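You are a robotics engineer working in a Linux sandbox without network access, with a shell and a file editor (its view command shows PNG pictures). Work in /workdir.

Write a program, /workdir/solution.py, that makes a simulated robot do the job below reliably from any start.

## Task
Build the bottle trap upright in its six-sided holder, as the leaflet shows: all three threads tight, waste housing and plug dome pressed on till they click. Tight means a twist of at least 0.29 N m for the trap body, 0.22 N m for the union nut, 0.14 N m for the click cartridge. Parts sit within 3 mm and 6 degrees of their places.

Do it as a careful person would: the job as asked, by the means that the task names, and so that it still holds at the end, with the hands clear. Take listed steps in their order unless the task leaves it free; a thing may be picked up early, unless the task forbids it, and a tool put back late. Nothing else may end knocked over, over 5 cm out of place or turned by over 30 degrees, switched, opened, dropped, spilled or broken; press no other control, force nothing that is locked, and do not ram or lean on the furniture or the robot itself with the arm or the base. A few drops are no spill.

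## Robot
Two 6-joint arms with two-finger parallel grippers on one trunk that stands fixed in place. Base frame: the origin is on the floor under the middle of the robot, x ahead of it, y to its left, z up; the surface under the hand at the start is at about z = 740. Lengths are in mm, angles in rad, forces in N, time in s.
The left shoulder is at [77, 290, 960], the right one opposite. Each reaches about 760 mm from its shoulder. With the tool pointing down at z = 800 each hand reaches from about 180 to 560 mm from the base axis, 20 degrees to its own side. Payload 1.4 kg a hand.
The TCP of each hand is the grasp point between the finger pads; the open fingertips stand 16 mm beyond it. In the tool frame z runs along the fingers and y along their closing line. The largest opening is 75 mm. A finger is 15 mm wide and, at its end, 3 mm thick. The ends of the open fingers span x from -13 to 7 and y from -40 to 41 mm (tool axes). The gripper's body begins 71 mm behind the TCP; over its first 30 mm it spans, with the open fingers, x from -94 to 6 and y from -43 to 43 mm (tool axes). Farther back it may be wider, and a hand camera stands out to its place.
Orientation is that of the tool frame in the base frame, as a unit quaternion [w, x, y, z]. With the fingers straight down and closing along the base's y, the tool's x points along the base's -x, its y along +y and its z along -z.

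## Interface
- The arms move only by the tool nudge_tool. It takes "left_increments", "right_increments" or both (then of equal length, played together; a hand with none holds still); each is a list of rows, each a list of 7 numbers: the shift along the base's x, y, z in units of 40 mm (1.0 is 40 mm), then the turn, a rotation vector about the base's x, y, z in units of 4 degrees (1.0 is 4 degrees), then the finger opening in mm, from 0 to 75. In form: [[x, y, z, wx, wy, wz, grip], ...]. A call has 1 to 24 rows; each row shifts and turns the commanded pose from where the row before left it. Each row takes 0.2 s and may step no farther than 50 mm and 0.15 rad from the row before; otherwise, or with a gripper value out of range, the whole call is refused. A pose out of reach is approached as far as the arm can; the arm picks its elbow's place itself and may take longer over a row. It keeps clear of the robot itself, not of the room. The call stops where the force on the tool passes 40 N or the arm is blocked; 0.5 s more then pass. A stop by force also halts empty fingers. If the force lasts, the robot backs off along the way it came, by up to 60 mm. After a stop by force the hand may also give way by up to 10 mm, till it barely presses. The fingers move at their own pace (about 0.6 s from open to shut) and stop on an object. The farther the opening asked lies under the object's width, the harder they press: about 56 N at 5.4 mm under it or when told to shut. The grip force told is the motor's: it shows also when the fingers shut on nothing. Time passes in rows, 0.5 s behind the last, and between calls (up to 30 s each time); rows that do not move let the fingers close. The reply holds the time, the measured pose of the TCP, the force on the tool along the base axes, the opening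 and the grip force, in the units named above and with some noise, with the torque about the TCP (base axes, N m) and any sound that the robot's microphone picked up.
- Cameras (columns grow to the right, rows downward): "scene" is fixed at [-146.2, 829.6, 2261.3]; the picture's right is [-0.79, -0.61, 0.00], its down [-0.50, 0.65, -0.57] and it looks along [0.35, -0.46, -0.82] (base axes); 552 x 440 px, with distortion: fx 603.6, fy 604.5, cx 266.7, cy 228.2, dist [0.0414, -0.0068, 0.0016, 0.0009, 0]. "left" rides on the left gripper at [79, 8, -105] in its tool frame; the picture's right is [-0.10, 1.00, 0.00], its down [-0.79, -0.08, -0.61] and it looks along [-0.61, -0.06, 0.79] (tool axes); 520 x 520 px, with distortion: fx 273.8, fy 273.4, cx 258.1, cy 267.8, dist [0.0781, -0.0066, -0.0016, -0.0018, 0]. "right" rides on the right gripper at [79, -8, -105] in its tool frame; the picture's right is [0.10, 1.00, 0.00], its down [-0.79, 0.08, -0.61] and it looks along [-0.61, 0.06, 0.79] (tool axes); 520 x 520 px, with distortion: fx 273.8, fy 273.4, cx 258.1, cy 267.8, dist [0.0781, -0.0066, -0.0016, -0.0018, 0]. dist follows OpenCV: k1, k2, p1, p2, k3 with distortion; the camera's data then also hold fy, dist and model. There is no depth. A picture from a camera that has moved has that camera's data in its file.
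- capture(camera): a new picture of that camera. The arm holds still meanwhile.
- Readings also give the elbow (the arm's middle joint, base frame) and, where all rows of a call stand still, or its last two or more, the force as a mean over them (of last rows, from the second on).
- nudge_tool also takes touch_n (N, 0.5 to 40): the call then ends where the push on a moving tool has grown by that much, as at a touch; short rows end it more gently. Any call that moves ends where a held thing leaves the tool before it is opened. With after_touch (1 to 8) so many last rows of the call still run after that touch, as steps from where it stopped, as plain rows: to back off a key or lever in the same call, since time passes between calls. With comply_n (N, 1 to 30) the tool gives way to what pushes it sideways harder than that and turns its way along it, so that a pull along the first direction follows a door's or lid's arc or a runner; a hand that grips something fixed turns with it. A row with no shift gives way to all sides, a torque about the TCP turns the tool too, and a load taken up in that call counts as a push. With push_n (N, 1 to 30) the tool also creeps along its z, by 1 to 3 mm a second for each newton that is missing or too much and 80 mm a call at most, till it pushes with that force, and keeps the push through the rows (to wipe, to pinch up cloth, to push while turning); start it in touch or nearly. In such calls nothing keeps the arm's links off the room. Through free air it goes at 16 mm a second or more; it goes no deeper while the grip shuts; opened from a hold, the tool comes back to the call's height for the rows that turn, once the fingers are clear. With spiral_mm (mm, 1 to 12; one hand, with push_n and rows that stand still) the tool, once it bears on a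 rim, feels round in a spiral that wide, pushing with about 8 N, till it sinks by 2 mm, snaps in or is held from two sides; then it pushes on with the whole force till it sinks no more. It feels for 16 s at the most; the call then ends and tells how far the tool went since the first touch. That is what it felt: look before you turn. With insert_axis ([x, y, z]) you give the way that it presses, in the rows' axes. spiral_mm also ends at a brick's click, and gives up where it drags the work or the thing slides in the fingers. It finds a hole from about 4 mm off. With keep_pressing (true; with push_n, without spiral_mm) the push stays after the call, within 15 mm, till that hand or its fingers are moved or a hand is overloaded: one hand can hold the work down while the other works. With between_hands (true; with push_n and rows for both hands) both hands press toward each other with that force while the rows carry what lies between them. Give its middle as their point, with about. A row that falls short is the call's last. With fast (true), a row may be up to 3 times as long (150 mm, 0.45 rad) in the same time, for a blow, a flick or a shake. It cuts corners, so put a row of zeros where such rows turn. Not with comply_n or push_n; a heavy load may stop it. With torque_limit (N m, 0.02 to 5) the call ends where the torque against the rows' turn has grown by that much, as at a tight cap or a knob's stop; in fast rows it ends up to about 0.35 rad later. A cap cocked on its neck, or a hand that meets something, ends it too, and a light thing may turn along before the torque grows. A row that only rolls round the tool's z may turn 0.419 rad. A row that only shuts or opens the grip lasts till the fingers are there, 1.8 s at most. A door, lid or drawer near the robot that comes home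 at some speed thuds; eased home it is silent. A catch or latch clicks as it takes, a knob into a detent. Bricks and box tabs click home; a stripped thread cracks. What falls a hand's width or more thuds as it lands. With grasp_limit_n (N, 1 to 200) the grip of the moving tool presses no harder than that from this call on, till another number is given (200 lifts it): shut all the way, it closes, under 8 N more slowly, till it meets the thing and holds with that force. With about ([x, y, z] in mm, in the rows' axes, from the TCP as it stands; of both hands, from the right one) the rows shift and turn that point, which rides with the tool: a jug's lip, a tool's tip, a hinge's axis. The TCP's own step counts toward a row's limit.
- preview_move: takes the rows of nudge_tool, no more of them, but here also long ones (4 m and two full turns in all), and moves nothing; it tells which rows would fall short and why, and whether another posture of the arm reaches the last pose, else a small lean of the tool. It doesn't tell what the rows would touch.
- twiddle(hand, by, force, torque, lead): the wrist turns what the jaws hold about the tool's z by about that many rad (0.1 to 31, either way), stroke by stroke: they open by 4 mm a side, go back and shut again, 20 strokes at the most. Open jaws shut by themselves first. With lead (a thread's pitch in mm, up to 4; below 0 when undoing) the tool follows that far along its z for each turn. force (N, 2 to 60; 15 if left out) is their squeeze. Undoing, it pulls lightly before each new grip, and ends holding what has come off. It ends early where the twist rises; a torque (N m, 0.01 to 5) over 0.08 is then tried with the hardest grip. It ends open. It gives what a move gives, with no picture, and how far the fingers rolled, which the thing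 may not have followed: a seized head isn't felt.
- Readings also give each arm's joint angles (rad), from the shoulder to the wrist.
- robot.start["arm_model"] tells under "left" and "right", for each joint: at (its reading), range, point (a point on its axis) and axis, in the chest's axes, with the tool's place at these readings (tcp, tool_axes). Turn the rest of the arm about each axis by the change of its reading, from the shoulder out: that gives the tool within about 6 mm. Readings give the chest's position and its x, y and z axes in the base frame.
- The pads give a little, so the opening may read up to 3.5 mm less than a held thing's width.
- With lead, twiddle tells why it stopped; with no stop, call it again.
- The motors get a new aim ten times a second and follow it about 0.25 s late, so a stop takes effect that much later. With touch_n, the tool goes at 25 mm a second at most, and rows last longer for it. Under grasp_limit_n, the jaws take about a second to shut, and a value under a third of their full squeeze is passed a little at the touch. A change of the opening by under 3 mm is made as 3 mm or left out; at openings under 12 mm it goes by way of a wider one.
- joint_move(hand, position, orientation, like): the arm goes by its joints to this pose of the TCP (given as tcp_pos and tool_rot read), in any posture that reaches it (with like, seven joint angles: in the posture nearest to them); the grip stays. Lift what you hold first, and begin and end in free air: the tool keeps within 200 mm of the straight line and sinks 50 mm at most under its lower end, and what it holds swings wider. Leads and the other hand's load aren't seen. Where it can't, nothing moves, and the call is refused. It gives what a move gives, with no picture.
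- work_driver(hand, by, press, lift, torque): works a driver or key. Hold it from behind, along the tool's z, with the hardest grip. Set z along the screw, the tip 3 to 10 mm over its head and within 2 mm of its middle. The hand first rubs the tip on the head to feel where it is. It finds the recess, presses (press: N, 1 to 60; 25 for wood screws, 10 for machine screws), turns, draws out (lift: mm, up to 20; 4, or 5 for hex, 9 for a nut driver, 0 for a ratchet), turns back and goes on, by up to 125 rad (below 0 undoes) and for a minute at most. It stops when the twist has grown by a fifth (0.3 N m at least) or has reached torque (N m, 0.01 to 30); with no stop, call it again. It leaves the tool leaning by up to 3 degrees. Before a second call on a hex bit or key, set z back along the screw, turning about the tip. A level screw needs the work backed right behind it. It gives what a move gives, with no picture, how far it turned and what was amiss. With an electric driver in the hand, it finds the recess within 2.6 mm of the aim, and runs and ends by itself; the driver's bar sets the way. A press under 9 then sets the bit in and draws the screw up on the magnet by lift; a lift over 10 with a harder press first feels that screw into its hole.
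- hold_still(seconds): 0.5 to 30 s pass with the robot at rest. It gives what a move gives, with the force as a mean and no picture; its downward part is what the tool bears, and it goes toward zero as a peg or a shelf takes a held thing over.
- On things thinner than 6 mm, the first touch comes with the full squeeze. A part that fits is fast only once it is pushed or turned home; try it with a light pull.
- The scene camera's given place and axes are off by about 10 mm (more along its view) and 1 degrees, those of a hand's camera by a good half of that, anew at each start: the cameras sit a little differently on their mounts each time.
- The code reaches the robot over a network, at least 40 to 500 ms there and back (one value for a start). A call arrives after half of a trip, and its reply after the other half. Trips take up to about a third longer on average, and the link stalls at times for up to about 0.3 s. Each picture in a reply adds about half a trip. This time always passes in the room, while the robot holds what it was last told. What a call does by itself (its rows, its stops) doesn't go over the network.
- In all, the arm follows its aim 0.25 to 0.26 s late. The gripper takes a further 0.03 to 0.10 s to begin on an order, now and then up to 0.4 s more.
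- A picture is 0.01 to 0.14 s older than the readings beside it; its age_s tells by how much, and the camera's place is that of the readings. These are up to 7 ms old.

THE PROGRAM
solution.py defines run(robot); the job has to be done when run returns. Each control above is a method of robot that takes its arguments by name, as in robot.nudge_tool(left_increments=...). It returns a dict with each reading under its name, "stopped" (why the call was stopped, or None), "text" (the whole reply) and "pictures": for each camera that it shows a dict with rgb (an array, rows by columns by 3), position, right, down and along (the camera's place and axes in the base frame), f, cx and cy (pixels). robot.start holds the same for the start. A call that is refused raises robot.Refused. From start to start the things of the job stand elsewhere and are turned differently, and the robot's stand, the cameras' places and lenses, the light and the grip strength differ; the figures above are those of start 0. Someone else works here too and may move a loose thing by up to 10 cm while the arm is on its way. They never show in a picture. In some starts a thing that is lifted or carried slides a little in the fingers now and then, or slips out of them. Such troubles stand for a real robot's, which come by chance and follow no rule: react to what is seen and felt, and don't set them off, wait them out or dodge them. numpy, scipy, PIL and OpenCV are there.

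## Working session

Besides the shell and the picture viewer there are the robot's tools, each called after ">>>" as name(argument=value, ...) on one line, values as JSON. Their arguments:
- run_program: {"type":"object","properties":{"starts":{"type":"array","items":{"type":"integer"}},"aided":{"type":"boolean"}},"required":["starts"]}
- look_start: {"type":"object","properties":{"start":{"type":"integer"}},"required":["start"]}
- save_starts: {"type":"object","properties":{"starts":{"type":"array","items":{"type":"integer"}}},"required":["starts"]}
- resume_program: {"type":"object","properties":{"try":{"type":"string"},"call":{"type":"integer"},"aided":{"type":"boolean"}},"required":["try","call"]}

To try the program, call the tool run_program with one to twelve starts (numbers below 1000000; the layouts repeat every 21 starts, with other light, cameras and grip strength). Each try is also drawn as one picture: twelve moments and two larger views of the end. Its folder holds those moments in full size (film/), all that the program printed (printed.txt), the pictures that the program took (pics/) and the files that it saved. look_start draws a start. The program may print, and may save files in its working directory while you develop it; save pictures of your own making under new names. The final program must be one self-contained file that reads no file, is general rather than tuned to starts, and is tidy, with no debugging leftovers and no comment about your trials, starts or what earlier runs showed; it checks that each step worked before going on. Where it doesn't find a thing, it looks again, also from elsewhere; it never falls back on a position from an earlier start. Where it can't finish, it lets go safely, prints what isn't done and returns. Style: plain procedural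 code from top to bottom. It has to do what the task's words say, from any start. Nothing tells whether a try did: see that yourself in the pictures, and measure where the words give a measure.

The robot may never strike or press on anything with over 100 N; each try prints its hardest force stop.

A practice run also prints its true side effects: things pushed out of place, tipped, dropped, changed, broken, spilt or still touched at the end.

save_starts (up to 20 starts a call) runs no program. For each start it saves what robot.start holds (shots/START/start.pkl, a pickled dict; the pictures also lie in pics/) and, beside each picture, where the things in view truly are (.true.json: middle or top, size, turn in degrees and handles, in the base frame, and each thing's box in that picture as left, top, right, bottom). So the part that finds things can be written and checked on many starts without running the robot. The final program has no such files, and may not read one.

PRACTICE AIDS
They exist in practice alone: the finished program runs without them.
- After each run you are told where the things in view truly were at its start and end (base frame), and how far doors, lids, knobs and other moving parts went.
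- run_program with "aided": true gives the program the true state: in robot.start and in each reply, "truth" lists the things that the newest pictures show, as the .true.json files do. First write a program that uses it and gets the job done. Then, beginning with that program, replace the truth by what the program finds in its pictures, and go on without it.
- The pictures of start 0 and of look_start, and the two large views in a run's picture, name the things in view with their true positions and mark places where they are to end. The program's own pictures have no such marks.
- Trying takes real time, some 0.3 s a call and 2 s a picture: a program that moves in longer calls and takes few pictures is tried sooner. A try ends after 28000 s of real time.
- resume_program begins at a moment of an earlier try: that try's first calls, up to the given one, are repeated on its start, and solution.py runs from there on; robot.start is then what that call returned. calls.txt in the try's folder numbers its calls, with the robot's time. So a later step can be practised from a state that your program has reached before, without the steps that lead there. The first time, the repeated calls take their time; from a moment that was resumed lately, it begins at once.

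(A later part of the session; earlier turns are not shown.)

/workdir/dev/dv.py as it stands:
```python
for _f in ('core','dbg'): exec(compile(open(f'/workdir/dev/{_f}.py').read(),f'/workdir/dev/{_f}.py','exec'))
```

```bash
cd /workdir/dev; cat src/75_handle.py src/80_press.py src/85_screw.py
```

```text
# ---------------------------------------------------------------- taking and bringing parts

def spread_in(axes, shifts, turns):
    """The covariance of a pose that may stray by so much along and about some axes."""
    both = np.kron(np.eye(2), axes)
    return both @ np.diag(np.r_[shifts, np.array(turns) * DEG] ** 2) @ both.T


def steer(hand, goal, step=5.0):
    """Goes straight to a pose, allowing for how far the tool now trails its command."""
    (at, R), command = here(hand), aim(hand)
    return go_straight(hand, (command[0] + goal[0] - at, goal[1] @ R.T @ command[1]), step)


def settle(hand, goal, within=(0.5, 0.5, 0.8), tries=6):
    """Corrects the command till the readings say that the tool is at the goal."""
    for _ in range(tries):
        (at, R), command = here(hand), aim(hand)
        if norm((goal[0] - at) / within) < 1 or norm(command[0] - at) > 6:
            break
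        follow(hand, [(command[0] + 0.6 * (goal[0] - at), turn(0.4 * turn_vector(goal[1] @ R.T)) @ command[1])])


def see_resting(view, name, pose, within):
    """Finds a part on the table near a pose."""
    turns = [0.3, 0.3, 8 if name == "cup" else 0.01] if standing(pose) else [3, 3, 8]
    angles = (0, -20, 20, -10, 10, 30) if within > 4 and (name == "cup" or not standing(pose)) else (0,)
    anchor = PARTS[name].height / 2
    guesses = [(centre_of(name, pose), rz(a * DEG) @ pose[1]) for a in angles]
    fit = locate([view], part_outline(name, anchor=anchor), guesses, spread_in(np.eye(3), [within / 2, within / 2, 2], turns))
    fit.pose = place(fit.pose, -anchor * UP), fit.pose[1]
    return fit


def slid_guesses(pose, tool_pose, angles):
    """A held part's pose when it has swung between the finger pads by each of some angles."""
    pivot = place(tool_pose, PAD)
    return [(pivot + R @ (pose[0] - pivot), R @ pose[1]) for R in (turn(a * DEG * tool_pose[1][:, 1]) for a in angles)]


def see_held(view, name):
    """Finds a part between the fingers: where it should be, unless it clearly has slid."""
    pose, outline = compose(view.tool, S.hold[view.hand].pose), part_outline(name)
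    loose = 3 if PARTS[name].grips[0][2] else 0.3
    kept = locate([view], outline, [pose], spread_in(view.tool[1], [1, loose / 3, 1], [loose / 2] * 3))
    slid = locate([view], outline, slid_guesses(pose, view.tool, (0, -7, 7)), spread_in(view.tool[1], [5, loose, 5], [loose, 5, loose]))
    return slid if slid.support > kept.support + 0.08 else kept


def top_of(name):
    return PARTS[name].height if name in PARTS else HOLDER_TOP


def tower():
    return [("holder", S.fixed["holder"])] + [(name, S.places[name]) for name in S.built]


def screens(name, others):
    """The parts at the tower that may hide some of the named one."""
    return [entry for entry in dict(tower() + list(others)).items() if entry[0] not in (name, "holder")]


def register(view, others):
    """Corrects a picture's camera by where it shows the tower, past other parts; gives the correction."""
    firm = [entry for entry in tower() if entry[0] not in ("tube", "washer", "cartridge", *dict(others))]
    top = place(firm[-1][1], top_of(firm[-1][0]) * UP)

    def outline(eye):
        curves = []
        for name, at in firm[-4:]:
            points, tangents = part_outline(name, screens(name, others), at, spacing=4)(place(invert(at), eye + top))
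            curves.append((place(at, points) - top, tangents @ at[1].T))
        return [np.vstack(c) for c in zip(*curves)]

    fit = locate([view], outline, [(top, np.eye(3))], spread_in(np.eye(3), [3] * 3, [0.4] * 3))
    shift = top - fit.pose[0] if fit.support > 0.35 and fit.count > 20 else np.zeros(3)
    view.pose, view.tool = (view.pose[0] + shift, view.pose[1]), (view.tool[0] + shift, view.tool[1])
    return shift


def see_in_tower(views, name, guesses, anchor, others, spread):
    """Finds a part at the tower; the spread is that of the point at the height anchor on its axis."""
    outline = part_outline(name, screens(name, others), guesses[0], anchor)
    fit = locate(views, outline, [(place(pose, anchor * UP), pose[1]) for pose in guesses], spread)
    fit.point, fit.pose = fit.pose[0], (place(fit.pose, -anchor * UP), fit.pose[1])
    return fit


def upright_spread(name, shift, lean):
    return spread_in(np.eye(3), [shift] * 3, [lean, lean, 3 if name in ("holder", "cup", "body") else 0.01])


def watch(hand, target, worker):
    """Takes a hand to where its camera sees a target from the side of the other hand, which goes through the worker poses."""
    other = OTHER[hand]
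    its_balls = np.vstack([arm_balls(other, pose, hand_balls(other, 75)) for pose in worker])
    its_sight = bearing(target - place(worker[0], mount(other)[0]))
    nearest, balls, choices = surroundings(obstacles()), hand_balls(hand, S.gap[hand]), []
    for heading in np.arange(0, 360, 10) * DEG:
        for distance, tilt in ((190, 52), (220, 52), (220, 64), (260, 52), (260, 64), (320, 52), (320, 64), (400, 52)):
            pose = viewpoint(hand, target, tool(heading, tilt * DEG), distance, (0, -0.3))
            if slack(hand, pose) > 0.08:
                own = arm_balls(hand, pose, balls)
                sight = np.linspace(place(pose, mount(hand)[0]), target, 12)[:-3]
                if apart(own, its_balls) > 30 and nearest(own) > 20 and apart(np.c_[sight, 0 * sight[:, 0]], its_balls) > 10:
                    choices.append((abs(np.sin(heading - its_sight)) / distance * min(slack(hand, pose), 0.3) ** 0.2, pose))
    for _, pose in sorted(choices, key=lambda choice: -choice[0])[:3]:
        if find_way(hand, inverse(hand, S.command[hand], True), motor_joints(hand, pose)):
            travel(hand, pose)
            return True
    return False


def look_at_tower(hand, watched, others):
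    """Pictures of the tower from a hand and from the other one, if it watches, and how the first had to be corrected."""
    views = [look(hand)] + [look(OTHER[hand]) for _ in range(watched)]
    for view in views[1:]:
        hide_hand(view, hand, S.fixed["holder"][0])
    return views, [register(view, others) for view in views][0]


def line_up(name, hand, yaw, watched):
    """Measures how the held part stands over the one that it goes on.

    Gives the tool's pose at which the part's foot is level with that one's top, and true over it.
    """
    mate = PARTS[name].mate
    base, carried, goal = dict(tower())[mate], None, None
    for trial in range(4):
        pose = compose(here(hand), carried or S.hold[hand].pose)
        views, shift = look_at_tower(hand, watched, [(name, pose)])
        pose = pose if carried else (pose[0] + shift, pose[1])
        loose = mate in ("tube", "cartridge") and not carried
        lower = see_in_tower(views, mate, [base], top_of(mate), [(name, pose)], upright_spread(mate, *((2.5, 2) if loose else (0.8, 0.5))))
        if carried:
            upper = see_in_tower(views, name, [pose], 0, [(mate, lower.pose)], upright_spread(name, 1, 0.7))
        else:
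            upper = see_in_tower(views, name, slid_guesses(pose, views[0].tool, (0, -5, 5)), 0, [(mate, lower.pose)],
                                 spread_in(views[0].tool[1], [5, 2, 5], [1, 3, 1]))
        if min(lower.least, upper.least) < 0.25:
            raise Trouble(f"the {name} doesn't show over the {mate}")
        base, carried, before = lower.pose, compose(invert(here(hand)), upper.pose), goal
        R = base[1] @ rz(yaw) if name == "cup" else swing(upper.pose[1][:, 2], base[1][:, 2] if mate == "tube" else UP) @ upper.pose[1]
        goal = compose((lower.point, R), invert(carried))
        if before and norm(place(goal, carried[0]) - place(before, carried[0])) < 0.7:
            break
        above = goal[0] + (10 - trial) * R[:, 2], goal[1]
        steer(hand, above)
        settle(hand, above, (1, 1, 2))
    return goal, R[:, 2]


def lower(hand, start, axis, depth, free=0.0):
    """Lowers the tool along an axis, steering it for the first free mm; gives how far it got."""
    done, sag = 0.0, (aim(hand)[0] - here(hand)[0]) @ axis
    top = aim(hand)[0] @ axis + (start[0] - here(hand)[0]) @ axis
    while done < depth + 2.5:
        at, R = aim(hand)
        miss = start[0] - here(hand)[0]
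        aside = 0.6 * (miss - (miss @ axis) * axis) * (done <= free)
        done += 5 if free + 6 < done < depth - 8 or done < free - 8 else 2.5
        reply = follow(hand, [(at + aside + (top - done - at @ axis) * axis, R)])
        if (here(hand)[0] - aim(hand)[0]) @ axis + sag > 3.8 or reply["stopped"]:
            break
    return (start[0] - here(hand)[0]) @ axis
# ---------------------------------------------------------------- pressing

STIFFNESS = np.array([370, 370, 370, 16, 16, 16.0])  # of the joints, in N m per rad


def jacobian(hand, q):
    """How the finger pads shift and turn with each joint."""
    before = forward(hand, q)
    after = [forward(hand, q + nudge) for nudge in 1e-4 * np.eye(6)]
    return np.array([np.r_[place(pose, PAD) - place(before, PAD), turn_vector(pose[1] @ before[1].T)] for pose in after]).T / 1e-4


def press(hand, most):
    """Pushes the held part straight down, harder and harder till it clicks, and eases off; tells whether it clicked.

    The soft joints are wound up for each force, so that the tool neither slides nor tips.
    """
    goal, rest = here(hand), inverse(hand, S.read[hand], loose=True)
    J, weight, errors = jacobian(hand, rest), weight_torques(hand, rest), S.errors[hand]
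    per_newton, trim, clicked, resting = J[2] / 1000, np.zeros(6), False, S.read[hand][0][2]

    def wind_up(force):
        torques = force * per_newton
        return forward(hand, rest + trim - torques / STIFFNESS + joint_errors(weight, errors) - joint_errors(weight + torques, errors))

    for force in np.arange(3.0, 2 * most, 2.0):
        reply = send(hand, [wind_up(force)])
        felt = reply[hand + "_contact_force"][2]
        pose = real_pose(hand, inverse(hand, S.read[hand], loose=True), errors, weight + felt * per_newton)
        miss = np.r_[(place(goal, PAD) - place(pose, PAD)) * [1, 1, 0], turn_vector(goal[1] @ pose[1].T)]
        trim += 0.5 * np.linalg.solve(J, miss)
        clicked = "snap" in reply["text"] or "click" in reply["text"]
        if clicked or reply["stopped"] or felt > most:
            break
    for share in np.arange(0.85, -0.1, -0.15):
        if S.read[hand][0][2] > resting + 1 or reply["stopped"]:
            S.command[hand] = S.read[hand]
            break
        trim *= 0.7
        reply = send(hand, [wind_up(max(share, 0) * force)])
    return clicked
# ---------------------------------------------------------------- screwing

# For each thread: its pitch, its turns, and the torque reading that it is tightened to, well over what is asked.
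THREADS = {"body": (3.0, 2, 0.7), "nut": (3.0, 2, 0.65), "cartridge": (1.25, 4, 0.45)}


def close_in(hand, pose, others=()):
    """Takes the open hand to a pose at the tower, guided by its camera; gives how far off the arm is there."""
    travel(hand, backed(pose, 40))
    shift = -register(look(hand), others)
    go_straight(hand, (pose[0] + shift, pose[1]), 8)
    shift = -register(look(hand), others)
    settle(hand, (pose[0] + shift, pose[1]))
    return shift


def brace(hand):
    """Holds the housing by its neck, from the side, so that it can't turn along."""
    foot, R = S.places["housing"][0], None
    for aside in np.arange(50, -11, -5) * DEG:
        R = tool(bearing(foot - shoulder(hand)) - SIDE[hand] * aside, 90 * DEG)
        pose = foot - 2 * UP - 11 * R[:, 2], R
        if min(slack(hand, pose), slack(hand, backed(pose, 40))) > 0.12:
            break
    S.grip[hand] = 70.0
    close_in(hand, pose)
    set_grip(hand, 0, grasp_limit_n=200)
    if abs(S.gap[hand] - 41) > 4:
        raise Trouble("the housing isn't held by its neck")


def let_loose(hand, opening):
    """Takes the strain off the arm, opens the fingers and draws them back."""
    go_straight(hand, here(hand))
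    set_grip(hand, opening)
    go_straight(hand, backed(aim(hand)), 10)


def stroke_pose(name, foot, heading, tilt):
    return compose((foot, np.eye(3)), grasp(name, 0, heading, tilt))


def plan_strokes(name, foot, hand):
    """The lean and the first and last heading for long strokes round a part."""
    nearest, plans = surroundings(obstacles([name])), []
    balls = hand_balls(hand, opening_for(name, 0))
    its_balls = arm_balls(OTHER[hand], here(OTHER[hand]), hand_balls(OTHER[hand], 70))
    for tilt in (0, 12, 22, 30, 37, 45, 52, 60, 68, 76):
        run = 0
        for heading in bearing(foot - shoulder(hand)) + np.arange(-110, 111, 5) * DEG:
            pose = stroke_pose(name, foot, heading, tilt * DEG)
            own = arm_balls(hand, pose, balls)
            fine = min(slack(hand, pose), slack(hand, backed(pose, 40)) + 0.04) > 0.1 and nearest(own) > -0.5 and apart(own, its_balls) > 6
            run = run + 1 if fine else 0
            plans.append((min(run, 25) + 0.05 * run - 0.15 * abs(tilt - 22), tilt * DEG, heading, run - 1))
    _, tilt, first, steps = max(plans)
    if steps < 5:
        raise Trouble(f"no room to turn the {name}")
    spare = max(steps - 24, 0) * 2.5 * DEG
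    return tilt, first - spare, first - steps * 5 * DEG + spare


def screw(name, hand):
    """Turns a part down its thread, stroke by stroke, till the twist shows that it is tight."""
    pitch, turns, tight = THREADS[name]
    foot, width = S.places[name][0], PARTS[name].grips[0][0]
    tilt, first, last = plan_strokes(name, foot, hand)
    S.grip[hand] = opening = min(width + 14, 75)
    foot = foot + close_in(hand, stroke_pose(name, foot, first, tilt))
    foot, turned_by, twist = foot + aim(hand)[0] - here(hand)[0], 0.0, 0.0

    def turn_to(heading, step, **options):
        start = bearing(-aim(hand)[1][:, 0])
        angles = start + np.linspace(0, wrap(heading - start), int(abs(wrap(heading - start)) / (step * DEG)) + 2)[1:]
        sunk = np.minimum(turned_by + np.maximum(start - angles, 0), turns * 2 * np.pi) * pitch / (2 * np.pi)
        reply = follow(hand, [stroke_pose(name, foot - depth * UP, angle, tilt) for angle, depth in zip(angles, sunk)], **options)
        return reply, wrap(start - bearing(-aim(hand)[1][:, 0]))

    while twist < tight:
        if turned_by > (turns + 1.5) * 2 * np.pi:
            let_loose(hand, opening)
            raise Trouble(f"the {name} doesn't get tight")
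        set_grip(hand, 0, grasp_limit_n=200)
        if abs(S.gap[hand] - width + 1) > 4:
            let_loose(hand, opening)
            raise Trouble(f"the {name} isn't between the fingers")
        near_end = turned_by + first - last > (turns - 0.25) * 2 * np.pi
        reply, angle = turn_to(last, 2.5 if near_end else 5, torque_limit=0.35 * tight)
        turned_by += angle
        while twist < tight and wrap(bearing(-aim(hand)[1][:, 0]) - last) > 0.5 * DEG:
            reply, angle = turn_to(bearing(-aim(hand)[1][:, 0]) - 1.5 * DEG, 2)
            turned_by, twist = turned_by + angle, reply[hand + "_torque"][2]
        if twist < tight:
            set_grip(hand, opening)
            turn_to(first, 6.5)
    let_loose(hand, opening)
    return turned_by
```

```bash
cd /workdir/dev; cat src/90_steps.py; cat xlog.py; cat lr.py; cat build.sh lg.sh
```

```text
# ---------------------------------------------------------------- the steps of the job

def loose_parts():
    return [name for name in PARTS if name not in S.built and name not in [held.name for held in S.hold.values()]]


def survey():
    """Learns the arms' errors and where everything is."""
    for hand in SIDE:
        park(hand)
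    if not any(find_workplace([look("scene")]) > 0.4 for _ in range(3)):
        raise Trouble("the holder isn't to be seen")
    views = []
    for hand in SIDE:
        views += calibrate(hand)
        park(hand)
    views += look_round(views)
    for view in views:
        locate_view(view)
    find_leaflet(views)
    missing = find_parts(views, list(PARTS))
    if missing:
        views += look_round(views)
        missing = find_parts(views, missing) and find_parts(views, missing, fallen=True)
    if missing:
        raise Trouble(f"not found: {', '.join(missing)}")
    S.unseen = False


def rise_clear(hand):
    """Draws a hand back and up from the table."""
    for _ in range(4):
        pose = backed(aim(hand), 40)
        if aim(hand)[0][2] < TABLE + 130 and slack(hand, pose, JOINT_LOW[2]) > 0.02:
            go_straight(hand, pose)


def find_again(name, near, fallen=False):
    """Looks for a part that isn't where it was: close by, then farther round, then on all the table."""
    S.places.pop(name, None)
    for hand in SIDE:
        rise_clear(hand)
    S.unseen, near, views = True, np.array([*near[:2], TABLE]), []
    for spots in ([near] * 2, [near + 110 * level(a) for a in np.arange(4) * np.pi / 2]):
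        for spot in spots:
            views.append(view_of(spot, 300, views))
        if not find_parts(views, [name], fallen):
            break
    else:
        views += look_round(views)
        if name in find_parts(views, loose_parts(), fallen=True):
            raise Trouble(f"the {name} isn't to be found")
    S.unseen = False


def take(name, hand, way):
    """Picks a resting part up; tells whether that worked, and else notes where the part now is."""
    hold, width = grasp(name, *way), PARTS[name].grips[way[0]][0]
    S.grip[hand] = opening_for(name, way[0])
    travel(hand, backed(compose(S.places[name], hold)))
    for within in (14, 4, 4, 4):
        before = S.places[name]
        fit = see_resting(look(hand), name, before, within)
        if fit.support < (0.3 if within > 4 else 0.15):
            find_again(name, centre_of(name, before))
            return False
        S.places[name], goal = fit.pose, compose(fit.pose, hold)
        if within > 4:
            if not merit(hand, goal, hand_balls(hand, S.grip[hand]), surroundings(obstacles([name])), -2):
                return False
            go_straight(hand, backed(goal, 30))
            go_straight(hand, goal, 10)
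        settle(hand, goal)
        if within == 4 and norm(fit.pose[0] - before[0]) < 2:
            break
    seen = compose(invert(here(hand)), fit.pose)[0]
    set_grip(hand, 0, grasp_limit_n=PARTS[name].squeeze)
    if not max(width - 5, 1.2) < S.gap[hand] < width + 3:
        let_loose(hand, opening_for(name, way[0]))
        return False
    at, R = invert(hold)
    S.hold[hand] = SimpleNamespace(name=name, way=way, width=width, pose=(np.array([seen[0], at[1], seen[2]]), R))
    del S.places[name]
    shift_by(hand, 15 * UP, 8)
    go_straight(hand, backed(aim(hand), 40))
    view = look(hand)
    fit = see_held(view, name)
    if fit.support > 0.33:
        S.hold[hand].pose = compose(invert(view.tool), fit.pose)
    return True


def let_go(hand, pose):
    """Opens the fingers on a part that has come to rest at a pose, and draws them back."""
    held = S.hold.pop(hand)
    by_wall = PARTS[held.name].grips[held.way[0]][2]
    S.places[held.name] = pose
    let_loose(hand, 14 if by_wall else opening_for(held.name, held.way[0]))


def put_down(hand, pose):
    """Sets the held part down on the table."""
    name = S.hold[hand].name
    at, R = compose(pose, invert(S.hold[hand].pose))
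    travel(hand, (at + 40 * UP, R))
    start = at + 8 * UP, R
    go_straight(hand, start, 8)
    settle(hand, start)
    lower(hand, start, UP, 12, 8)
    let_go(hand, pose)
    fit = see_resting(look(hand), name, pose, 20)
    if fit.support > 0.33:
        S.places[name] = fit.pose


def shift_part(name):
    """Puts a part where there is room to take it well; tells whether that worked."""
    options = pick_options(name, S.places[name])
    if not options:
        raise Trouble(f"the {name} is out of reach")
    _, hand, way, pose = plan_move(name, S.places[name], options)
    if take(name, hand, way):
        put_down(hand, pose)
        return True
    return False


def fetch(name):
    """Takes a part in such a way that it can be put in its place; gives the hand and the part's turn there."""
    shifts = 0
    for _ in range(8):
        worth, *plan = plan_direct(name, pick_options(name, S.places[name]))
        if worth <= (0.3, 0.1, 0.0)[min(shifts, 2)]:
            shifts += shift_part(name)
        elif take(name, *plan[:2]):
            return plan[0], plan[2]
    raise Trouble(f"the {name} can't be picked up")


def put_in(name, hand, yaw):
    """Brings the held part over the one that it goes on and lowers it till it rests there; tells whether the other hand watches."""
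    part = PARTS[name]
    top = top_of(part.mate) + (PARTS[part.mate].seat if part.mate in PARTS else 0)
    above, depth = max(rise(name), top - part.seat) + 20, top - part.seat - part.let_go
    at, R = compose(seat_pose(name, yaw, above), invert(S.hold[hand].pose))
    travel(hand, (at + 14 * UP, R))
    go_straight(hand, (at, R), 5)
    down = at - (above - part.let_go) * UP, R
    watched = watch(OTHER[hand], place(S.fixed["holder"], top * UP), [(at, R), down, backed(down)])
    for trial in range(7):
        (at, R), axis = line_up(name, hand, yaw, watched)
        start = at + 2 * axis + 0.9 * (trial > 1) * level(2.4 * trial), R
        steer(hand, start, 3)
        settle(hand, start)
        if depth <= 0 or lower(hand, start, axis, depth + 2, 2 + part.free) > depth - 1:
            return watched
        steer(hand, (start[0] + 8 * axis, R))
    raise Trouble(f"the {name} doesn't go on the {part.mate}")


def check_seat(name, hand, watched, above):
    """Measures a part in the tower; tells whether it sits within the given height over its seat."""
    anchor, pose = PARTS[name].height / 2, S.places[name]
    views, _ = look_at_tower(hand, watched, [(name, pose)])
    fit = see_in_tower(views, name, [pose], anchor, [], upright_spread(name, 3, 2))
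    miss = fit.point - place(seat_pose(name), anchor * UP)
    return fit.support > 0.25 and miss[2] < above + 2.5 and norm(miss[:2]) < 5 and fit.pose[1][2, 2] > np.cos(6 * DEG)


def tighten(name):
    """Screws a part tight with the nearer hand."""
    near = min(SIDE, key=lambda hand: norm(S.fixed["holder"][0] - shoulder(hand)))
    park(OTHER[near])
    if name == "cartridge":
        park(near)
        brace(OTHER[near])
    screw(name, near)
    if name == "cartridge":
        let_loose(OTHER[near], 70)
    S.places[name] = seat_pose(name)[0], S.places[name][1]


def build_in(name):
    """Does one step of the leaflet."""
    for _ in range(4):
        try:
            hand, yaw = fetch(name)
            watched = put_in(name, hand, yaw)
            break
        except Slipped as slip:
            print(slip)
            hand = next(iter(S.hold))
            del S.hold[hand]
            find_again(name, here(hand)[0], fallen=True)
    else:
        raise Trouble(f"the {name} keeps slipping")
    if name in ("housing", "dome") and not any(press(hand, most) for most in (28, 34)):
        raise Trouble(f"the {name} doesn't click")
    above = PARTS[name].let_go * (name in THREADS)
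    let_go(hand, seat_pose(name, yaw, above))
    S.built.append(name)
    if not check_seat(name, hand, watched, above):
        print(f"the {name} doesn't sit right")
    if name in THREADS:
        tighten(name)


def clear_cartridge():
    """Moves the cartridge to a free spot if it has rolled against the holder or another part."""
    for _ in range(4):
        near = surroundings(obstacles(["cartridge", "rack", "leaflet"]), False)
        if near(part_balls("cartridge", S.places["cartridge"])) > 4 or shift_part("cartridge"):
            return


def run(robot):
    begin(robot)
    try:
        survey()
        clear_cartridge()
        for name in PARTS:
            build_in(name)
        for hand in SIDE:
            park(hand)
    except (Trouble, robot.Refused) as trouble:
        print(f"Stopped: {trouble}. Not done: {', '.join(name for name in PARTS if name not in S.built)}")
import pickle, time, os, traceback
SHORT={'trap cup':'cup','cup seal':'seal','trap body':'body','dip tube':'tube','cone washer':'washer','union nut':'nut','waste housing':'housing','basin gasket':'gasket','waste strainer':'strainer','click cartridge':'cartridge','plug dome':'dome'}
TRUTH={}; VERB=[0]; LOG=open('log.txt','w'); DEPTH=[0]; OPEN=[]; NSHOT=[0]
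exec(open('/workdir/dev/dbg.py').read())
def log(*a): print('%4d'%getattr(getattr(S,'robot',0),'n',0),' '*DEPTH[0],*a,file=LOG,flush=True)
class Spy:
    def __init__(s,r,n=0): s.r=r; s.start=r.start; s.take(r.start); s.n=n; s.Refused=r.Refused
    def take(s,reply):
        for t in reply.get('truth') or []:
            if t['name'] in SHORT: TRUTH[SHORT[t['name']]]=t
        return reply
    def __getattr__(s,n):
        def call(**k):
            s.n+=1; r=s.take(getattr(s.r,n)(**k))
            if n!='capture' and (r['stopped'] and 'torque' not in str(r['stopped']) or 'heard' in r['text'] or 'reach' in r['text']): log('!!',r['stopped'],extra_text(r)[:200])
            return r
        return call
def extra_text(r): return ' | '.join(l for l in r['text'].split('\n') if not l.startswith(('left_','right_','time','chest','head pan','left joints allow','right joints allow','stops so far')) and l.strip())
def tr(n):
    if n not in TRUTH: return ''
    t=TRUTH[n]; return 'T[%s %s yaw %s tilt %s z %s]'%(n,t['centre'][:2],t['yaw'],t['tilt'],t['foot_top_z'])
def checkpoint(**more):
    pickle.dump(({k:v for k,v in vars(S).items() if k not in('robot','finds')},TRUTH,more),open('state_%d.pkl'%S.robot.n,'wb'))
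def restore(robot,run,n):
    d,T,more=pickle.load(open(f'/workdir/runs/{run}/state_{n}.pkl','rb')); vars(S).update(d); TRUTH.update(T); S.robot=Spy(robot,n); return more
def report(tag,hand):
    r=S.reply; log('%-8s'%tag,'at',here(hand)[0].round(1),'lag',(aim(hand)[0]-here(hand)[0]).round(1),'F',r[hand+'_contact_force'],'T',r[hand+'_torque'],'gap',r[hand+'_finger_gap'])
def flush_shots():
    for v,k in OPEN:
        M=[m for m in v.marks if len(m[1])]
        if len(M)>3: M=[max(M,key=lambda m:m[0])]
        if not M: continue
        P=np.vstack([m[1] for m in M]); c=(P.min(0)+P.max(0))/2
        try:
            im=crop_draw(v,c,max(norm(P-c).max()*1.1,35),[m[1] for m in M],size=400)
            cv2.putText(im,'%d %s '%(k,v.hand[0])+' '.join('%.2f'%m[0] for m in M),(3,14),0,.5,(255,255,0),1); cv2.imwrite('s%04d.jpg'%k,im[...,::-1])
        except Exception: pass
    del OPEN[:-1]
def wrap_fn(name,before=None,after=None,indent=True):
    f=globals()[name]
    def g(*a,**k):
        if before: before(*a,**k)
        DEPTH[0]+=indent
        try: r=f(*a,**k)
        finally: DEPTH[0]-=indent
        if after: after(r,*a,**k)
        return r
    globals()[name]=g
def _looked(v,cam):
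    if len(OPEN)>1: flush_shots()
    v.marks=[]; OPEN.append((v,S.robot.n))
wrap_fn('look',after=_looked)
def _located(f,views,outline,*a):
    for view in views:
        if any(view is v for v,_ in OPEN) and not S.unseen: view.marks.append((f.support,trace(view,outline,f.pose)[0]))
wrap_fn('locate',after=_located)
def _reg(s,view,others):
    log('reg',view.hand[0],s.round(1),'%.2f/%d'%(view.marks[-1][0],len(view.marks[-1][1])) if view.marks else ''); view.marks=[]
wrap_fn('register',after=_reg)
wrap_fn('see_in_tower',after=lambda f,views,name,poses,anchor,*a: log('see',name,'%.2f(%.2f)/%d'%(f.support,f.least,f.count),'moved',(f.point-place(poses[0],anchor*UP)).round(1),'at',(f.point-S.fixed['holder'][0]).round(1),'lean',(f.pose[1][:2,2]/DEG).round(1),tr(name)))
wrap_fn('see_resting',after=lambda f,view,name,pose,within: log('resting',name,within,'%.2f/%d'%(f.support,f.count),(f.pose[0]-pose[0]).round(1),(turn_vector(f.pose[1]@pose[1].T)/DEG).round(1),tr(name)))
wrap_fn('see_held',after=lambda f,view,name: log('held',name,'%.2f/%d'%(f.support,f.count),(compose(invert(view.tool),f.pose)[0]-S.hold[view.hand].pose[0]).round(1),(turn_vector(compose(invert(view.tool),f.pose)[1]@S.hold[view.hand].pose[1].T)/DEG).round(1),'gap',view.gap,tr(name)))
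def _stage(tag):
    def f(*a,**k):
        checkpoint(stage=tag,args=a); log('=====',tag,*[x for x in a if isinstance(x,str)],'t%.0f'%S.reply['time'],'cpu%.0f'%time.process_time())
    return f
for _n in ('build_in','put_in','tighten','clear_cartridge'): wrap_fn(_n,before=_stage(_n))
wrap_fn('take',before=lambda n,h,w,*a: log('take',n,h,w[0],(np.array(w[1:])/DEG).round(),'q2 %.2f'%inverse(h,compose(S.places[n],grasp(n,*w)),True)[2]),after=lambda r,n,h,*a: log('taken',r,'gap',S.gap[h]))
wrap_fn('plan_direct',after=lambda r,n,o: log('direct',n,len(o),'%.2f'%r[0]))
wrap_fn('plan_move',after=lambda r,n,*a: log('move',n,'%.2f'%r[0],r[3][0].round() if len(r)>1 else ''))
wrap_fn('find_parts',after=lambda r,v,names,*a,**k: log('found',len(v),'missing',r,' '.join('%s %.2f%s'%(n,max([f.score for f,m in S.finds if m==n],default=0),centre_of(n,S.places[n]).round() if n in S.places else '') for n in names)))
wrap_fn('find_again',before=lambda n,near,*a,**k: log('FIND AGAIN',n,near.round(),tr(n)),after=lambda r,n,*a,**k: log('found again',S.places[n][0].round(),S.places[n][1][:,2],tr(n)))
wrap_fn('survey',after=lambda r: log('holder',S.fixed['holder'][0],bearing(S.fixed['holder'][1][:,0])/DEG,'leaflet',S.fixed['leaflet'][0],*[tr(n) for n in PARTS]))
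wrap_fn('watch',after=lambda r,h,*a: log('watch',r,h,here(h)[0].round()))
wrap_fn('lower',after=lambda r,h,s,ax,d,*a: report('lowered %.1f of %.1f'%(r,d),h))
wrap_fn('press',after=lambda r,h,m: report('pressed %s'%r,h))
wrap_fn('check_seat',after=lambda r,n,*a: log('SEAT',n,r))
wrap_fn('plan_strokes',after=lambda r,*a: log('strokes',(np.array(r)/DEG).round()))
wrap_fn('screw',before=lambda *a: VERB.__setitem__(0,1),after=lambda r,n,h: (VERB.__setitem__(0,0),log('screwed',n,round(r/DEG))))
wrap_fn('send',after=lambda r,h,p,**k: VERB[0] and (VERB[0]>1 or len(p)<3 and S.grip[h]==0 or 'torque_limit' in k) and report('send%d'%len(p),h),indent=False)
_run=run
def guarded(f,*a):
    try: f(*a)
    except Exception: log(traceback.format_exc()); print(traceback.format_exc()[-600:])
    finally: flush_shots(); log('END t%.0f'%S.reply['time'],'cpu%.0f'%time.process_time(),*[tr(n) for n in S.built])
def run(robot): guarded(_run,Spy(robot))
exec(open('dv.py').read())
import glob, json, time
SHORT={'trap cup':'cup','cup seal':'seal','trap body':'body','dip tube':'tube','cone washer':'washer','union nut':'nut','waste housing':'housing','basin gasket':'gasket','waste strainer':'strainer','click cartridge':'cartridge','plug dome':'dome'}
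H={**{k:(520,100,0) for k in (2,4,9,10,11,14,15,19)},7:(520,50,0),**{k:(520,0,0) for k in (0,1,12,17)},6:(520,-50,0),8:(520,-100,0),18:(520,-100,0),5:(520,-300,0),13:(570,-150,0),**{k:(514.2,-228.6,-45) for k in (3,16,20)}}
def rdir(run): return glob.glob(f'/workdir/runs/{run}')[0]
def load(run,n=None):
    d=rdir(run); fs=sorted(glob.glob(d+'/state_*.pkl'),key=lambda f:int(f.split('_')[-1][:-4]))
    f=fs[0] if n is None else fs[-1] if n<0 else d+'/state_%d.pkl'%n
    st,T,more=pickle.load(open(f,'rb')); vars(S).clear(); vars(S).update(st); return T,more
def pics(run,lo=1,hi=99999,gap=75.):
    views=[]; S.gap={h:gap for h in SIDE}
    for f in sorted(glob.glob(rdir(run)+'/pics/*.png'),key=lambda f:int(f.split('/')[-1].split('_')[0])):
        k=int(f.split('/')[-1].split('_')[0]); cam=f[:-4].split('_')[-1]
        if lo<=k<=hi and cam in SIDE:
            j=json.load(open(f[:-4]+'.json')); j['rgb']=cv2.imread(f)[...,::-1].copy(); views.append(make_view(j,cam)); views[-1].k=k
    return views
def recal():
    S.errors={h:ERROR_USUAL.copy() for h in SIDE}; S.world*=0
    for _ in range(6): update_errors()
def show_fit(views,name,pose,r=50):
    c=centre_of(name,pose); ims=[]
    for v in views:
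        im=crop_draw(v,c,r,[trace(v,part_outline(name),pose)[0]],size=330); cv2.putText(im,'%d %s'%(v.k,v.hand[0]),(3,14),0,.5,(255,255,0),1); ims.append(im)
    return ims
#!/bin/bash
cd /workdir/dev
python3 - "$@" <<'PY'
import glob,sys
core='\n\n\n'.join(open(f).read().strip('\n') for f in sorted(glob.glob('src/*.py')))+'\n'
open('core.py','w').write(core)
open('../solution.py','w').write(core+''.join('\n\n'+open(f).read() for f in sys.argv[1:]))
PY
python3 -c "import ast;ast.parse(open('/workdir/solution.py').read())"
#!/bin/bash
# lg.sh RUN from to [pattern to drop]
awk -v a=$2 -v b=$3 '$1+0>=a && $1+0<=b' /workdir/runs/$1/log.txt | grep -v "${4:-^$}" | sed 's/  */ /g; s/\[ /[/g; s/ \]/]/g' | cut -c1-${W:-200}
```

```bash
cd /workdir/dev; cat src/40_see.py src/45_shapes.py src/65_survey.py
```

```text
# ---------------------------------------------------------------- pictures

# A shut finger in the tool frame: its outline as the hand's camera sees it, and convex pieces that cover it.
FINGER = np.array([[-43.1, 1.8, -28.8], [-18.4, 0.23, -0.3], [-4.4, 0.05, 14.8], [5.7, 0.23, 15.4],
                   [6.8, 2.47, 14.9], [6.8, 7.4, -12.3], [6.95, 22.5, -48.8]])
GRIPPER_PIECES = [np.vstack([FINGER[1:6], [[6.8, 0.6, -12.3], [-29, 0.9, -12.3]]]),
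                  np.vstack([FINGER[[0, 5, 6]], [[6.8, 0.6, -12.3], [-29, 0.9, -12.3], [7, 25, -75], [7, 2, -75], [-75, 2, -60]]]),
                  np.array([[7, 25, -60], [7, -40, -60], [40, 25, -110], [40, -40, -110], [-80, 25, -60], [-80, -40, -60]])]
FINGERS, COVERED = 1, 2  # marks for what hides a pixel


def make_view(picture, hand=None):
    """A picture with its camera's true pose and the colour planes in which edges are sought."""
    u, _, vt = np.linalg.svd(np.array([picture["right"], picture["down"], picture["along"]], float).T)
    view = SimpleNamespace(lens=picture, rgb=picture["rgb"], hand=hand, pose=(np.array(picture["position"], float), u @ vt))
    red, green, blue = np.moveaxis(16 * np.sqrt(view.rgb.astype(np.float32) + 4), 2, 0)
    planes = np.dstack([(red + green + blue) / 3, 1.5 * (red - green), 0.4 * (red + green) - 0.8 * blue])
    view.planes = cv2.GaussianBlur(planes, (0, 0), 0.6)
    view.hidden, view.edges = np.zeros(view.rgb.shape[:2], np.uint8), {}
    if hand:
        view.read = compose(view.pose, invert(mount(hand)))
        view.gap = S.gap[hand]
        locate_view(view)
    return view


def locate_view(view):
    view.tool = true_pose(view.hand, view.read)
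    view.pose = compose(view.tool, mount(view.hand, S.errors[view.hand]))
    view.hidden = np.zeros_like(view.hidden)
    for piece, mark in zip(GRIPPER_PIECES, (FINGERS, FINGERS, COVERED)):
        for side in (1, -1):
            hide(view, place(view.tool, (piece + [0, view.gap / 2, 0]) * [1, side, 1]), mark)


def hide_hand(view, hand, point):
    """Marks where the other hand's fingers stand in front of a point."""
    for side in (1, -1):
        pieces = [place(here(hand), (piece + [0, S.gap[hand] / 2, 0]) * [1, side, 1]) for piece in GRIPPER_PIECES]
        if norm((pieces[0][1] - view.pose[0])[:2]) < norm((point - view.pose[0])[:2]) + 5:
            for piece in pieces:
                hide(view, piece, COVERED, 3)


def hide(view, corners, mark, margin=2):
    """Marks the part of the picture that a convex thing covers."""
    between = (corners[:, None] + corners[None]).reshape(-1, 3) / 2
    uv = np.clip(pixels(view, between), -3000, 3000)
    hull = cv2.convexHull(np.round(uv).astype(np.int32))
    cv2.fillConvexPoly(view.hidden, hull, mark)
    cv2.polylines(view.hidden, [hull], True, mark, 2 * margin)


def look(camera):
    picture = S.robot.capture(camera=camera)["pictures"][camera]
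    return make_view(picture, camera if camera in SIDE else None)


def lens_pixels(lens, points):
    depth = np.maximum(points[..., 2], 1e-3)
    x, y = points[..., 0] / depth, points[..., 1] / depth
    k1, k2, p1, p2 = lens.get("dist", [0] * 4)[:4]
    r2 = np.minimum(x * x + y * y, 4)
    k = 1 + k1 * r2 + k2 * r2 * r2
    return np.stack([lens["f"] * (x * k + 2 * p1 * x * y + p2 * (r2 + 2 * x * x)) + lens["cx"],
                     lens.get("fy", lens["f"]) * (y * k + p1 * (r2 + 2 * y * y) + 2 * p2 * x * y) + lens["cy"]], -1)


def pixels(view, points):
    return lens_pixels(view.lens, (np.asarray(points, float) - view.pose[0]) @ view.pose[1])


def rays(view, uv):
    lens = view.lens
    uv = np.asarray(uv, float)
    points = np.concatenate([(uv - [lens["cx"], lens["cy"]]) / lens["f"], np.ones(uv.shape[:-1] + (1,))], -1)
    for _ in range(12):
        points[..., :2] += 0.85 * (uv - lens_pixels(lens, points)) / lens["f"]
    return points @ view.pose[1].T


def sample(image, uv, blend=cv2.INTER_LINEAR):
    """The image at a grid or list of pixel places; zero outside."""
    if uv.ndim == 2:
        return sample(image, uv[None], blend)[0]
    return cv2.remap(image, np.clip(uv.astype(np.float32), -9, 9999), None, blend)


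def in_sight(view, uv, between=False):
    """Which pixel places are in the picture and not hidden; the fingers don't hide what is between them."""
    height, width = view.hidden.shape
    within = (np.abs(uv[..., 0] - width / 2) < width / 2 - 5) & (np.abs(uv[..., 1] - height / 2) < height / 2 - 5)
    return within & (sample(view.hidden, uv, cv2.INTER_NEAREST) <= FINGERS * between)


def trace(view, outline, pose):
    """An outline's points that a picture shows: in space, in pixels, their normals, and if they lie between the fingers."""
    points, tangents = outline(place(invert(pose), view.pose[0]))
    points = np.vstack([place(pose, points), view.pose[0] - view.pose[1][:, 2]])
    between = np.abs((points - view.tool[0]) @ view.tool[1][:, 1]) < view.gap / 2 + 1 if view.hand else np.zeros(len(points), bool)
    uv = pixels(view, points)
    seen = in_sight(view, uv, between) & ((points - view.pose[0]) @ view.pose[1][:, 2] > 20)
    along = unit(pixels(view, points[seen] + 0.05 * tangents[seen[:-1]] @ pose[1].T) - uv[seen])
    return points[seen], uv[seen], along[:, ::-1] * [-1, 1], between[seen]


def find_edges(view, uv, normals, reach, colour=None, between=np.zeros(1, bool)):
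    """For each point, how far along its normal the best edge lies, and how clear that edge is."""
    steps = np.arange(-reach - 1.5, reach + 1.51, 0.5)
    lines = uv[:, None] + steps[None, :, None] * normals[:, None]
    along = (normals[:, ::-1] * [1, -1])[:, None]
    profile = sum(sample(view.planes, lines + k * along) for k in (-1, 0, 1)) / 3
    change = profile[:, 2:] - profile[:, :-2]
    slope = norm(change) if colour is None else np.maximum(change @ colour, 0)
    steps = steps[1:-1]
    middle = slope[:, 1:-1]
    peak = (middle >= slope[:, :-2]) & (middle > slope[:, 2:]) & in_sight(view, lines[:, 2:-2], between[:, None])
    merit = peak * np.minimum(middle, 25) ** 0.7 * np.exp(-0.5 * (steps[1:-1] / (0.6 * reach)) ** 2)
    best = merit.argmax(1) + 1
    a, b, c = (slope[np.arange(len(uv)), best + k] for k in (-1, 0, 1))
    found = merit.max(1) > 0
    offset = steps[best] + 0.25 * (a - c) / np.minimum(a - 2 * b + c, -1e-6)
    return np.where(found, offset, 0), found * np.clip((b - 1.5) / 8, 0, 1)


def edge_terms(view, outline, pose, reach, colour=None):
    """An outline's misses in a picture, their weights, and how a shift and turn of the pose changes them."""
    points, uv, normals, between = trace(view, outline, pose)
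    if not len(points):
        return np.zeros(0), np.zeros(0), np.zeros((0, 6))
    misses, weights = find_edges(view, uv, normals, reach, colour, between)
    shift = np.stack([((pixels(view, points + 0.05 * e) - uv) * normals).sum(1) / 0.05 for e in np.eye(3)], 1)
    return misses, weights, np.hstack([shift, np.cross(points - pose[0], shift)])


def fit_pose(views, outline, pose, spread, reaches=(6, 4, 3, 2, 1.5), colour=None, centre=None):
    """Moves a thing's pose till its outline lies on the pictures' edges.

    spread tells how far the pose may stray from centre (the first pose if left out): three shifts and
    three turns in the base axes, or their covariance. The fit's support is the share of the outline found.
    Where two cameras see the thing, its distance from each follows from the other's picture, not from its size.
    """
    centre = pose if centre is None else centre
    spread = np.asarray(spread, float)
    stereo = len({view.hand for view in views}) > 1
    prior = np.eye(6 + len(views)) / 25
    prior[:6, :6] = np.diag(spread ** -2.0) if spread.ndim == 1 else np.linalg.inv(spread)
    for reach in reaches:
        terms = [edge_terms(view, outline, pose, reach, colour) for view in views]
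        misses, weights, J = (np.concatenate(t) for t in zip(*terms))
        depths = [np.outer(t[2][:, :3] @ unit(pose[0] - view.pose[0]), own) for t, view, own in zip(terms, views, np.eye(len(views)))]
        J = np.hstack([J, stereo * np.vstack(depths)])
        strayed = np.r_[pose[0] - centre[0], turn_vector(pose[1] @ centre[1].T), np.zeros(len(views))]
        step = 0 * strayed
        for scale in (reach, reach / 2, reach / 3, reach / 4):
            trust = weights / (1 + ((misses - J @ step) / scale) ** 2) ** 2 / max(reach / 2, 1.0) ** 2
            information = J.T @ (J * trust[:, None])
            step = np.linalg.solve(information + prior, J.T @ (trust * misses) - prior @ strayed)
        pose = pose[0] + step[:3], turn(step[3:6]) @ pose[1]
    hits = np.sqrt(weights) * np.exp(-0.5 * ((misses - J @ step) / 0.6) ** 2)
    by_view = np.split(hits, np.cumsum([len(t[0]) for t in terms])[:-1])
    return SimpleNamespace(pose=pose, information=information[:6, :6], count=len(hits), support=hits.sum() / max(len(hits), 1),
                           least=min((part.mean() for part in by_view if len(part) > 10), default=0),
                           strayed=(strayed + step) @ prior @ (strayed + step))


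def edge_maps(view, blur):
    """How clear an edge there is at each pixel, for eight directions, stacked into one image; clutter counts against it."""
    if blur not in view.edges:
        gx, gy = (cv2.Sobel(view.planes, cv2.CV_32F, k, 1 - k, scale=1 / 8) for k in (1, 0))
        xx, xy, yy = (gx * gx).sum(2), (gx * gy).sum(2), (gy * gy).sum(2)
        angle = np.arctan2(2 * xy, xx - yy) / 2
        slope = np.sqrt(np.hypot(2 * xy, xx - yy))
        grid = np.dstack(np.meshgrid(*(np.arange(n, dtype=np.float32) for n in slope.shape[::-1])))
        across = np.dstack([np.cos(angle), np.sin(angle)])
        crest = slope >= np.maximum(sample(slope, grid + across), sample(slope, grid - across))
        clear = crest * np.sqrt(np.clip((slope - 1.5) / 7, 0, 1))
        maps = [clear * np.cos(angle - k * np.pi / 8) ** 12 for k in range(8)]
        maps = [np.minimum(2.5 * blur * cv2.GaussianBlur(m, (0, 0), blur), 1) for m in np.float32(maps)]
        view.edges[blur] = np.uint8(np.vstack([120 * (m + 1 - 0.7 * cv2.blur(m, (21, 21))) + 0.5 for m in maps]))
    return view.edges[blur]


def scan(view, outline, pose, shifts, blur=1.0):
    """For each shift of a thing, how much of its outline then lies on edges: the sum, and how many points show."""
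    points, _, normals, between = trace(view, outline, pose)
    if not len(points):
        return np.zeros(len(shifts)), np.zeros(len(shifts))
    uv = lens_pixels(view.lens, np.float32((points - view.pose[0]) @ view.pose[1]) + np.float32(shifts @ view.pose[1])[:, None])
    seen = in_sight(view, uv, between)
    uv[..., 1] += view.hidden.shape[0] * (np.round(np.arctan2(normals[:, 1], normals[:, 0]) * 8 / np.pi) % 8)
    return (sample(edge_maps(view, blur), uv) * seen).sum(1) / 120 - seen.sum(1), seen.sum(1)


def peaks(scores, places, apart, count):
    """The indices of the best scores whose places lie apart."""
    scores, found = np.array(scores, float), []
    while len(found) < count and scores.max() > -np.inf:
        found.append(scores.argmax())
        scores[norm(places - places[found[-1]]) < apart] = -np.inf
    return found


def freeze(outline, pose, views):
    """An outline that stays as the cameras see it at this pose."""
    eyes = np.array([place(invert(pose), view.pose[0]) for view in views])
    shown = [outline(eye) for eye in eyes]
    return lambda eye: shown[norm(eyes - eye).argmin()]


def locate(views, outline, guesses, spread):
    """Finds a thing within twice the spread (a covariance) of one of some guessed poses; the first is the likeliest."""
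    sizes, axes = np.linalg.eigh(spread[:3, :3])
    pixel = min(norm(guesses[0][0] - view.pose[0]) / view.lens["f"] for view in views)
    for blur in (1.0, 1.5, 2.2, 3.2):
        step = 1.4 * blur * pixel
        counts = (2 * np.sqrt(sizes) / step).astype(int)
        if np.prod(2 * counts + 1) < min(5000, 15000 / len(guesses)):
            break
    shifts = np.stack(np.meshgrid(*(np.arange(-n, n + 1) * step for n in counts)), -1).reshape(-1, 3) @ axes.T
    penalty = 0.01 * (shifts @ np.linalg.inv(spread[:3, :3]) * shifts).sum(1)
    finds = []
    for guess in guesses:
        frozen = freeze(outline, guess, views)
        total, count = np.sum([scan(view, frozen, guess, shifts, blur) for view in views], 0)
        scores = total / max(count.max(), 1) - penalty
        finds += [(scores[k], guess, frozen, shifts[k], max(count.max(), 1)) for k in peaks(scores, shifts, 2.5 * step, 3)]
    fits = []
    for _, guess, frozen, shift, count in sorted(finds, key=lambda find: -find[0])[:min(2 + len(guesses), 8)]:
        fit = fit_pose(views, frozen, (guess[0] + shift, guess[1]), spread, (2 + 2 * blur, 3, 2, 1.5), centre=guess)
        fits.append((fit.support * min(fit.count / count + 0.2, 1) - 0.01 * fit.strayed + 0.02 * (guess is guesses[0]), fit.pose, guess))
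    _, pose, guess = max(fits, key=lambda fit: fit[0])
    return fit_pose(views, outline, pose, spread, (2, 1.5), centre=guess)
# ---------------------------------------------------------------- turned shapes

def turned(profile, pose=(np.zeros(3), np.eye(3))):
    """A solid of revolution from its profile: corners (radius, height, shows as a crease), counter-clockwise."""
    profile = np.array(profile, float)
    section = np.zeros((int(5 * profile[:, 1].max()) + 12, int(5 * profile[:, 0].max()) + 7), np.uint8)
    cv2.fillPoly(section, [np.round(80 * (profile[:, :2] + [0, 1])).astype(np.int32)], 1, shift=4)
    return SimpleNamespace(profile=profile, pose=pose, section=cv2.erode(section, np.ones((4, 4), np.uint8)))


def shifted(pieces, pose):
    return [SimpleNamespace(**{**vars(piece), "pose": compose(pose, piece.pose)}) for piece in pieces]


def inside(pieces, points):
    found = np.zeros(points.shape[:-1], bool)
    for piece in pieces:
        local = (points - piece.pose[0]) @ piece.pose[1]
        uv = 5 * np.stack([np.hypot(local[..., 0], local[..., 1]), local[..., 2] + 1], -1)
        found |= sample(piece.section, uv, cv2.INTER_NEAREST) > 0
    return found


def turned_edges(piece, eye, spacing):
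    """Points and directions along the rims and flanks of a turned piece that may show from the eye."""
    eye = place(invert(piece.pose), eye)
    toward, far = bearing(eye), np.hypot(*eye[:2])
    corners = piece.profile[:, :2]
    sides = np.roll(corners, -1, 0) - corners
    normals = unit(sides[:, ::-1] * [1, -1])
    points, tangents = [np.zeros((0, 3))], [np.zeros((0, 3))]
    for k, (radius, height, crease) in enumerate(piece.profile):
        if radius > 1:
            angles = np.linspace(-np.pi, np.pi, 2 * int(np.pi * radius / spacing) + 6, endpoint=False)
            sight = unit(np.c_[far * np.cos(angles) - radius, far * np.sin(angles), 0 * angles + eye[2] - height])[:, ::2]
            before, after = sight @ normals[k - 1], sight @ normals[k]
            rim = (before * after < 0) & (normals[k - 1] @ sides[k] < 0)
            shows = rim | (np.minimum(before, after) > 0.12) & bool(crease)
            ways = np.c_[np.cos(angles + toward), np.sin(angles + toward), 0 * angles][shows]
            points.append(radius * ways + [0, 0, height])
            tangents.append(np.cross(UP, ways) * np.where(before > 0, -1, 1)[shows, None])
        if normals[k, 0] > 0.05 and norm(sides[k]) > 2.5:
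            cosine = (radius - normals[k, 1] * (eye[2] - height) / normals[k, 0]) / max(far, 1e-6)
            count = int(norm(sides[k]) / spacing) + 1
            for side in (1, -1) if abs(cosine) < 1 else ():
                plane = np.array([level(toward + side * np.arccos(cosine)), UP])
                points.append((corners[k] + sides[k] * (np.arange(count)[:, None] + 0.5) / count) @ plane)
                tangents.append(np.tile(-side * unit(sides[k]) @ plane, (count, 1)))
    return place(piece.pose, np.vstack(points)), np.vstack(tangents) @ piece.pose[1].T
# ---------------------------------------------------------------- finding the parts

def view_of(target, distance, earlier=()):
    """Takes a picture of a spot on the table, from a side from which the earlier ones don't show it."""
    sights = [unit(target - view.pose[0]) for view in earlier if norm(target - view.pose[0]) < 1.5 * distance and in_sight(view, pixels(view, [target]))[0]]
    choices = []
    for hand in (hand for hand in SIDE if target[1] * SIDE[hand] > -150):
        room = room_for(hand)
        for aside in np.arange(-75, 76, 15) * DEG:
            for tilt, farther in ((-15, 1), (0, 1), (12, 1), (24, 1), (36, 1), (0, 1.25), (24, 1.25), (36, 1.25), (36, 1.6), (48, 1.6), (48, 2.1)):
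                pose = viewpoint(hand, target, tool(bearing(target - shoulder(hand)) + aside, tilt * DEG), farther * distance, (0, -0.45))
                if slack(hand, pose) > 0.1 and room(pose) > 30:
                    sight = unit(target - place(pose, mount(hand)[0]))
                    novelty = min([norm(sight - seen) for seen in sights] + [0.6])
                    choices.append((2 * novelty - farther - 0.1 * abs(aside) - 0.01 * abs(tilt - 24) - norm(target - shoulder(hand)) / 2000, hand, pose))
    if not choices:
        raise Trouble("a spot on the table can't be looked at")
    _, hand, pose = max(choices, key=lambda choice: choice[0])
    S.grip[hand] = 75.0
    travel(hand, pose)
    return look(hand)


def look_round(earlier):
    """Pictures of all the table round the holder, of each spot from two sides."""
    views = []
    for y in (400, 135, -135, -400):
        for x in (-160, -160, 140, 140):
            views.append(view_of(place(S.fixed["holder"], [x, y, 0]), 320, views))
            learn_from(views[-1])
    return views
```

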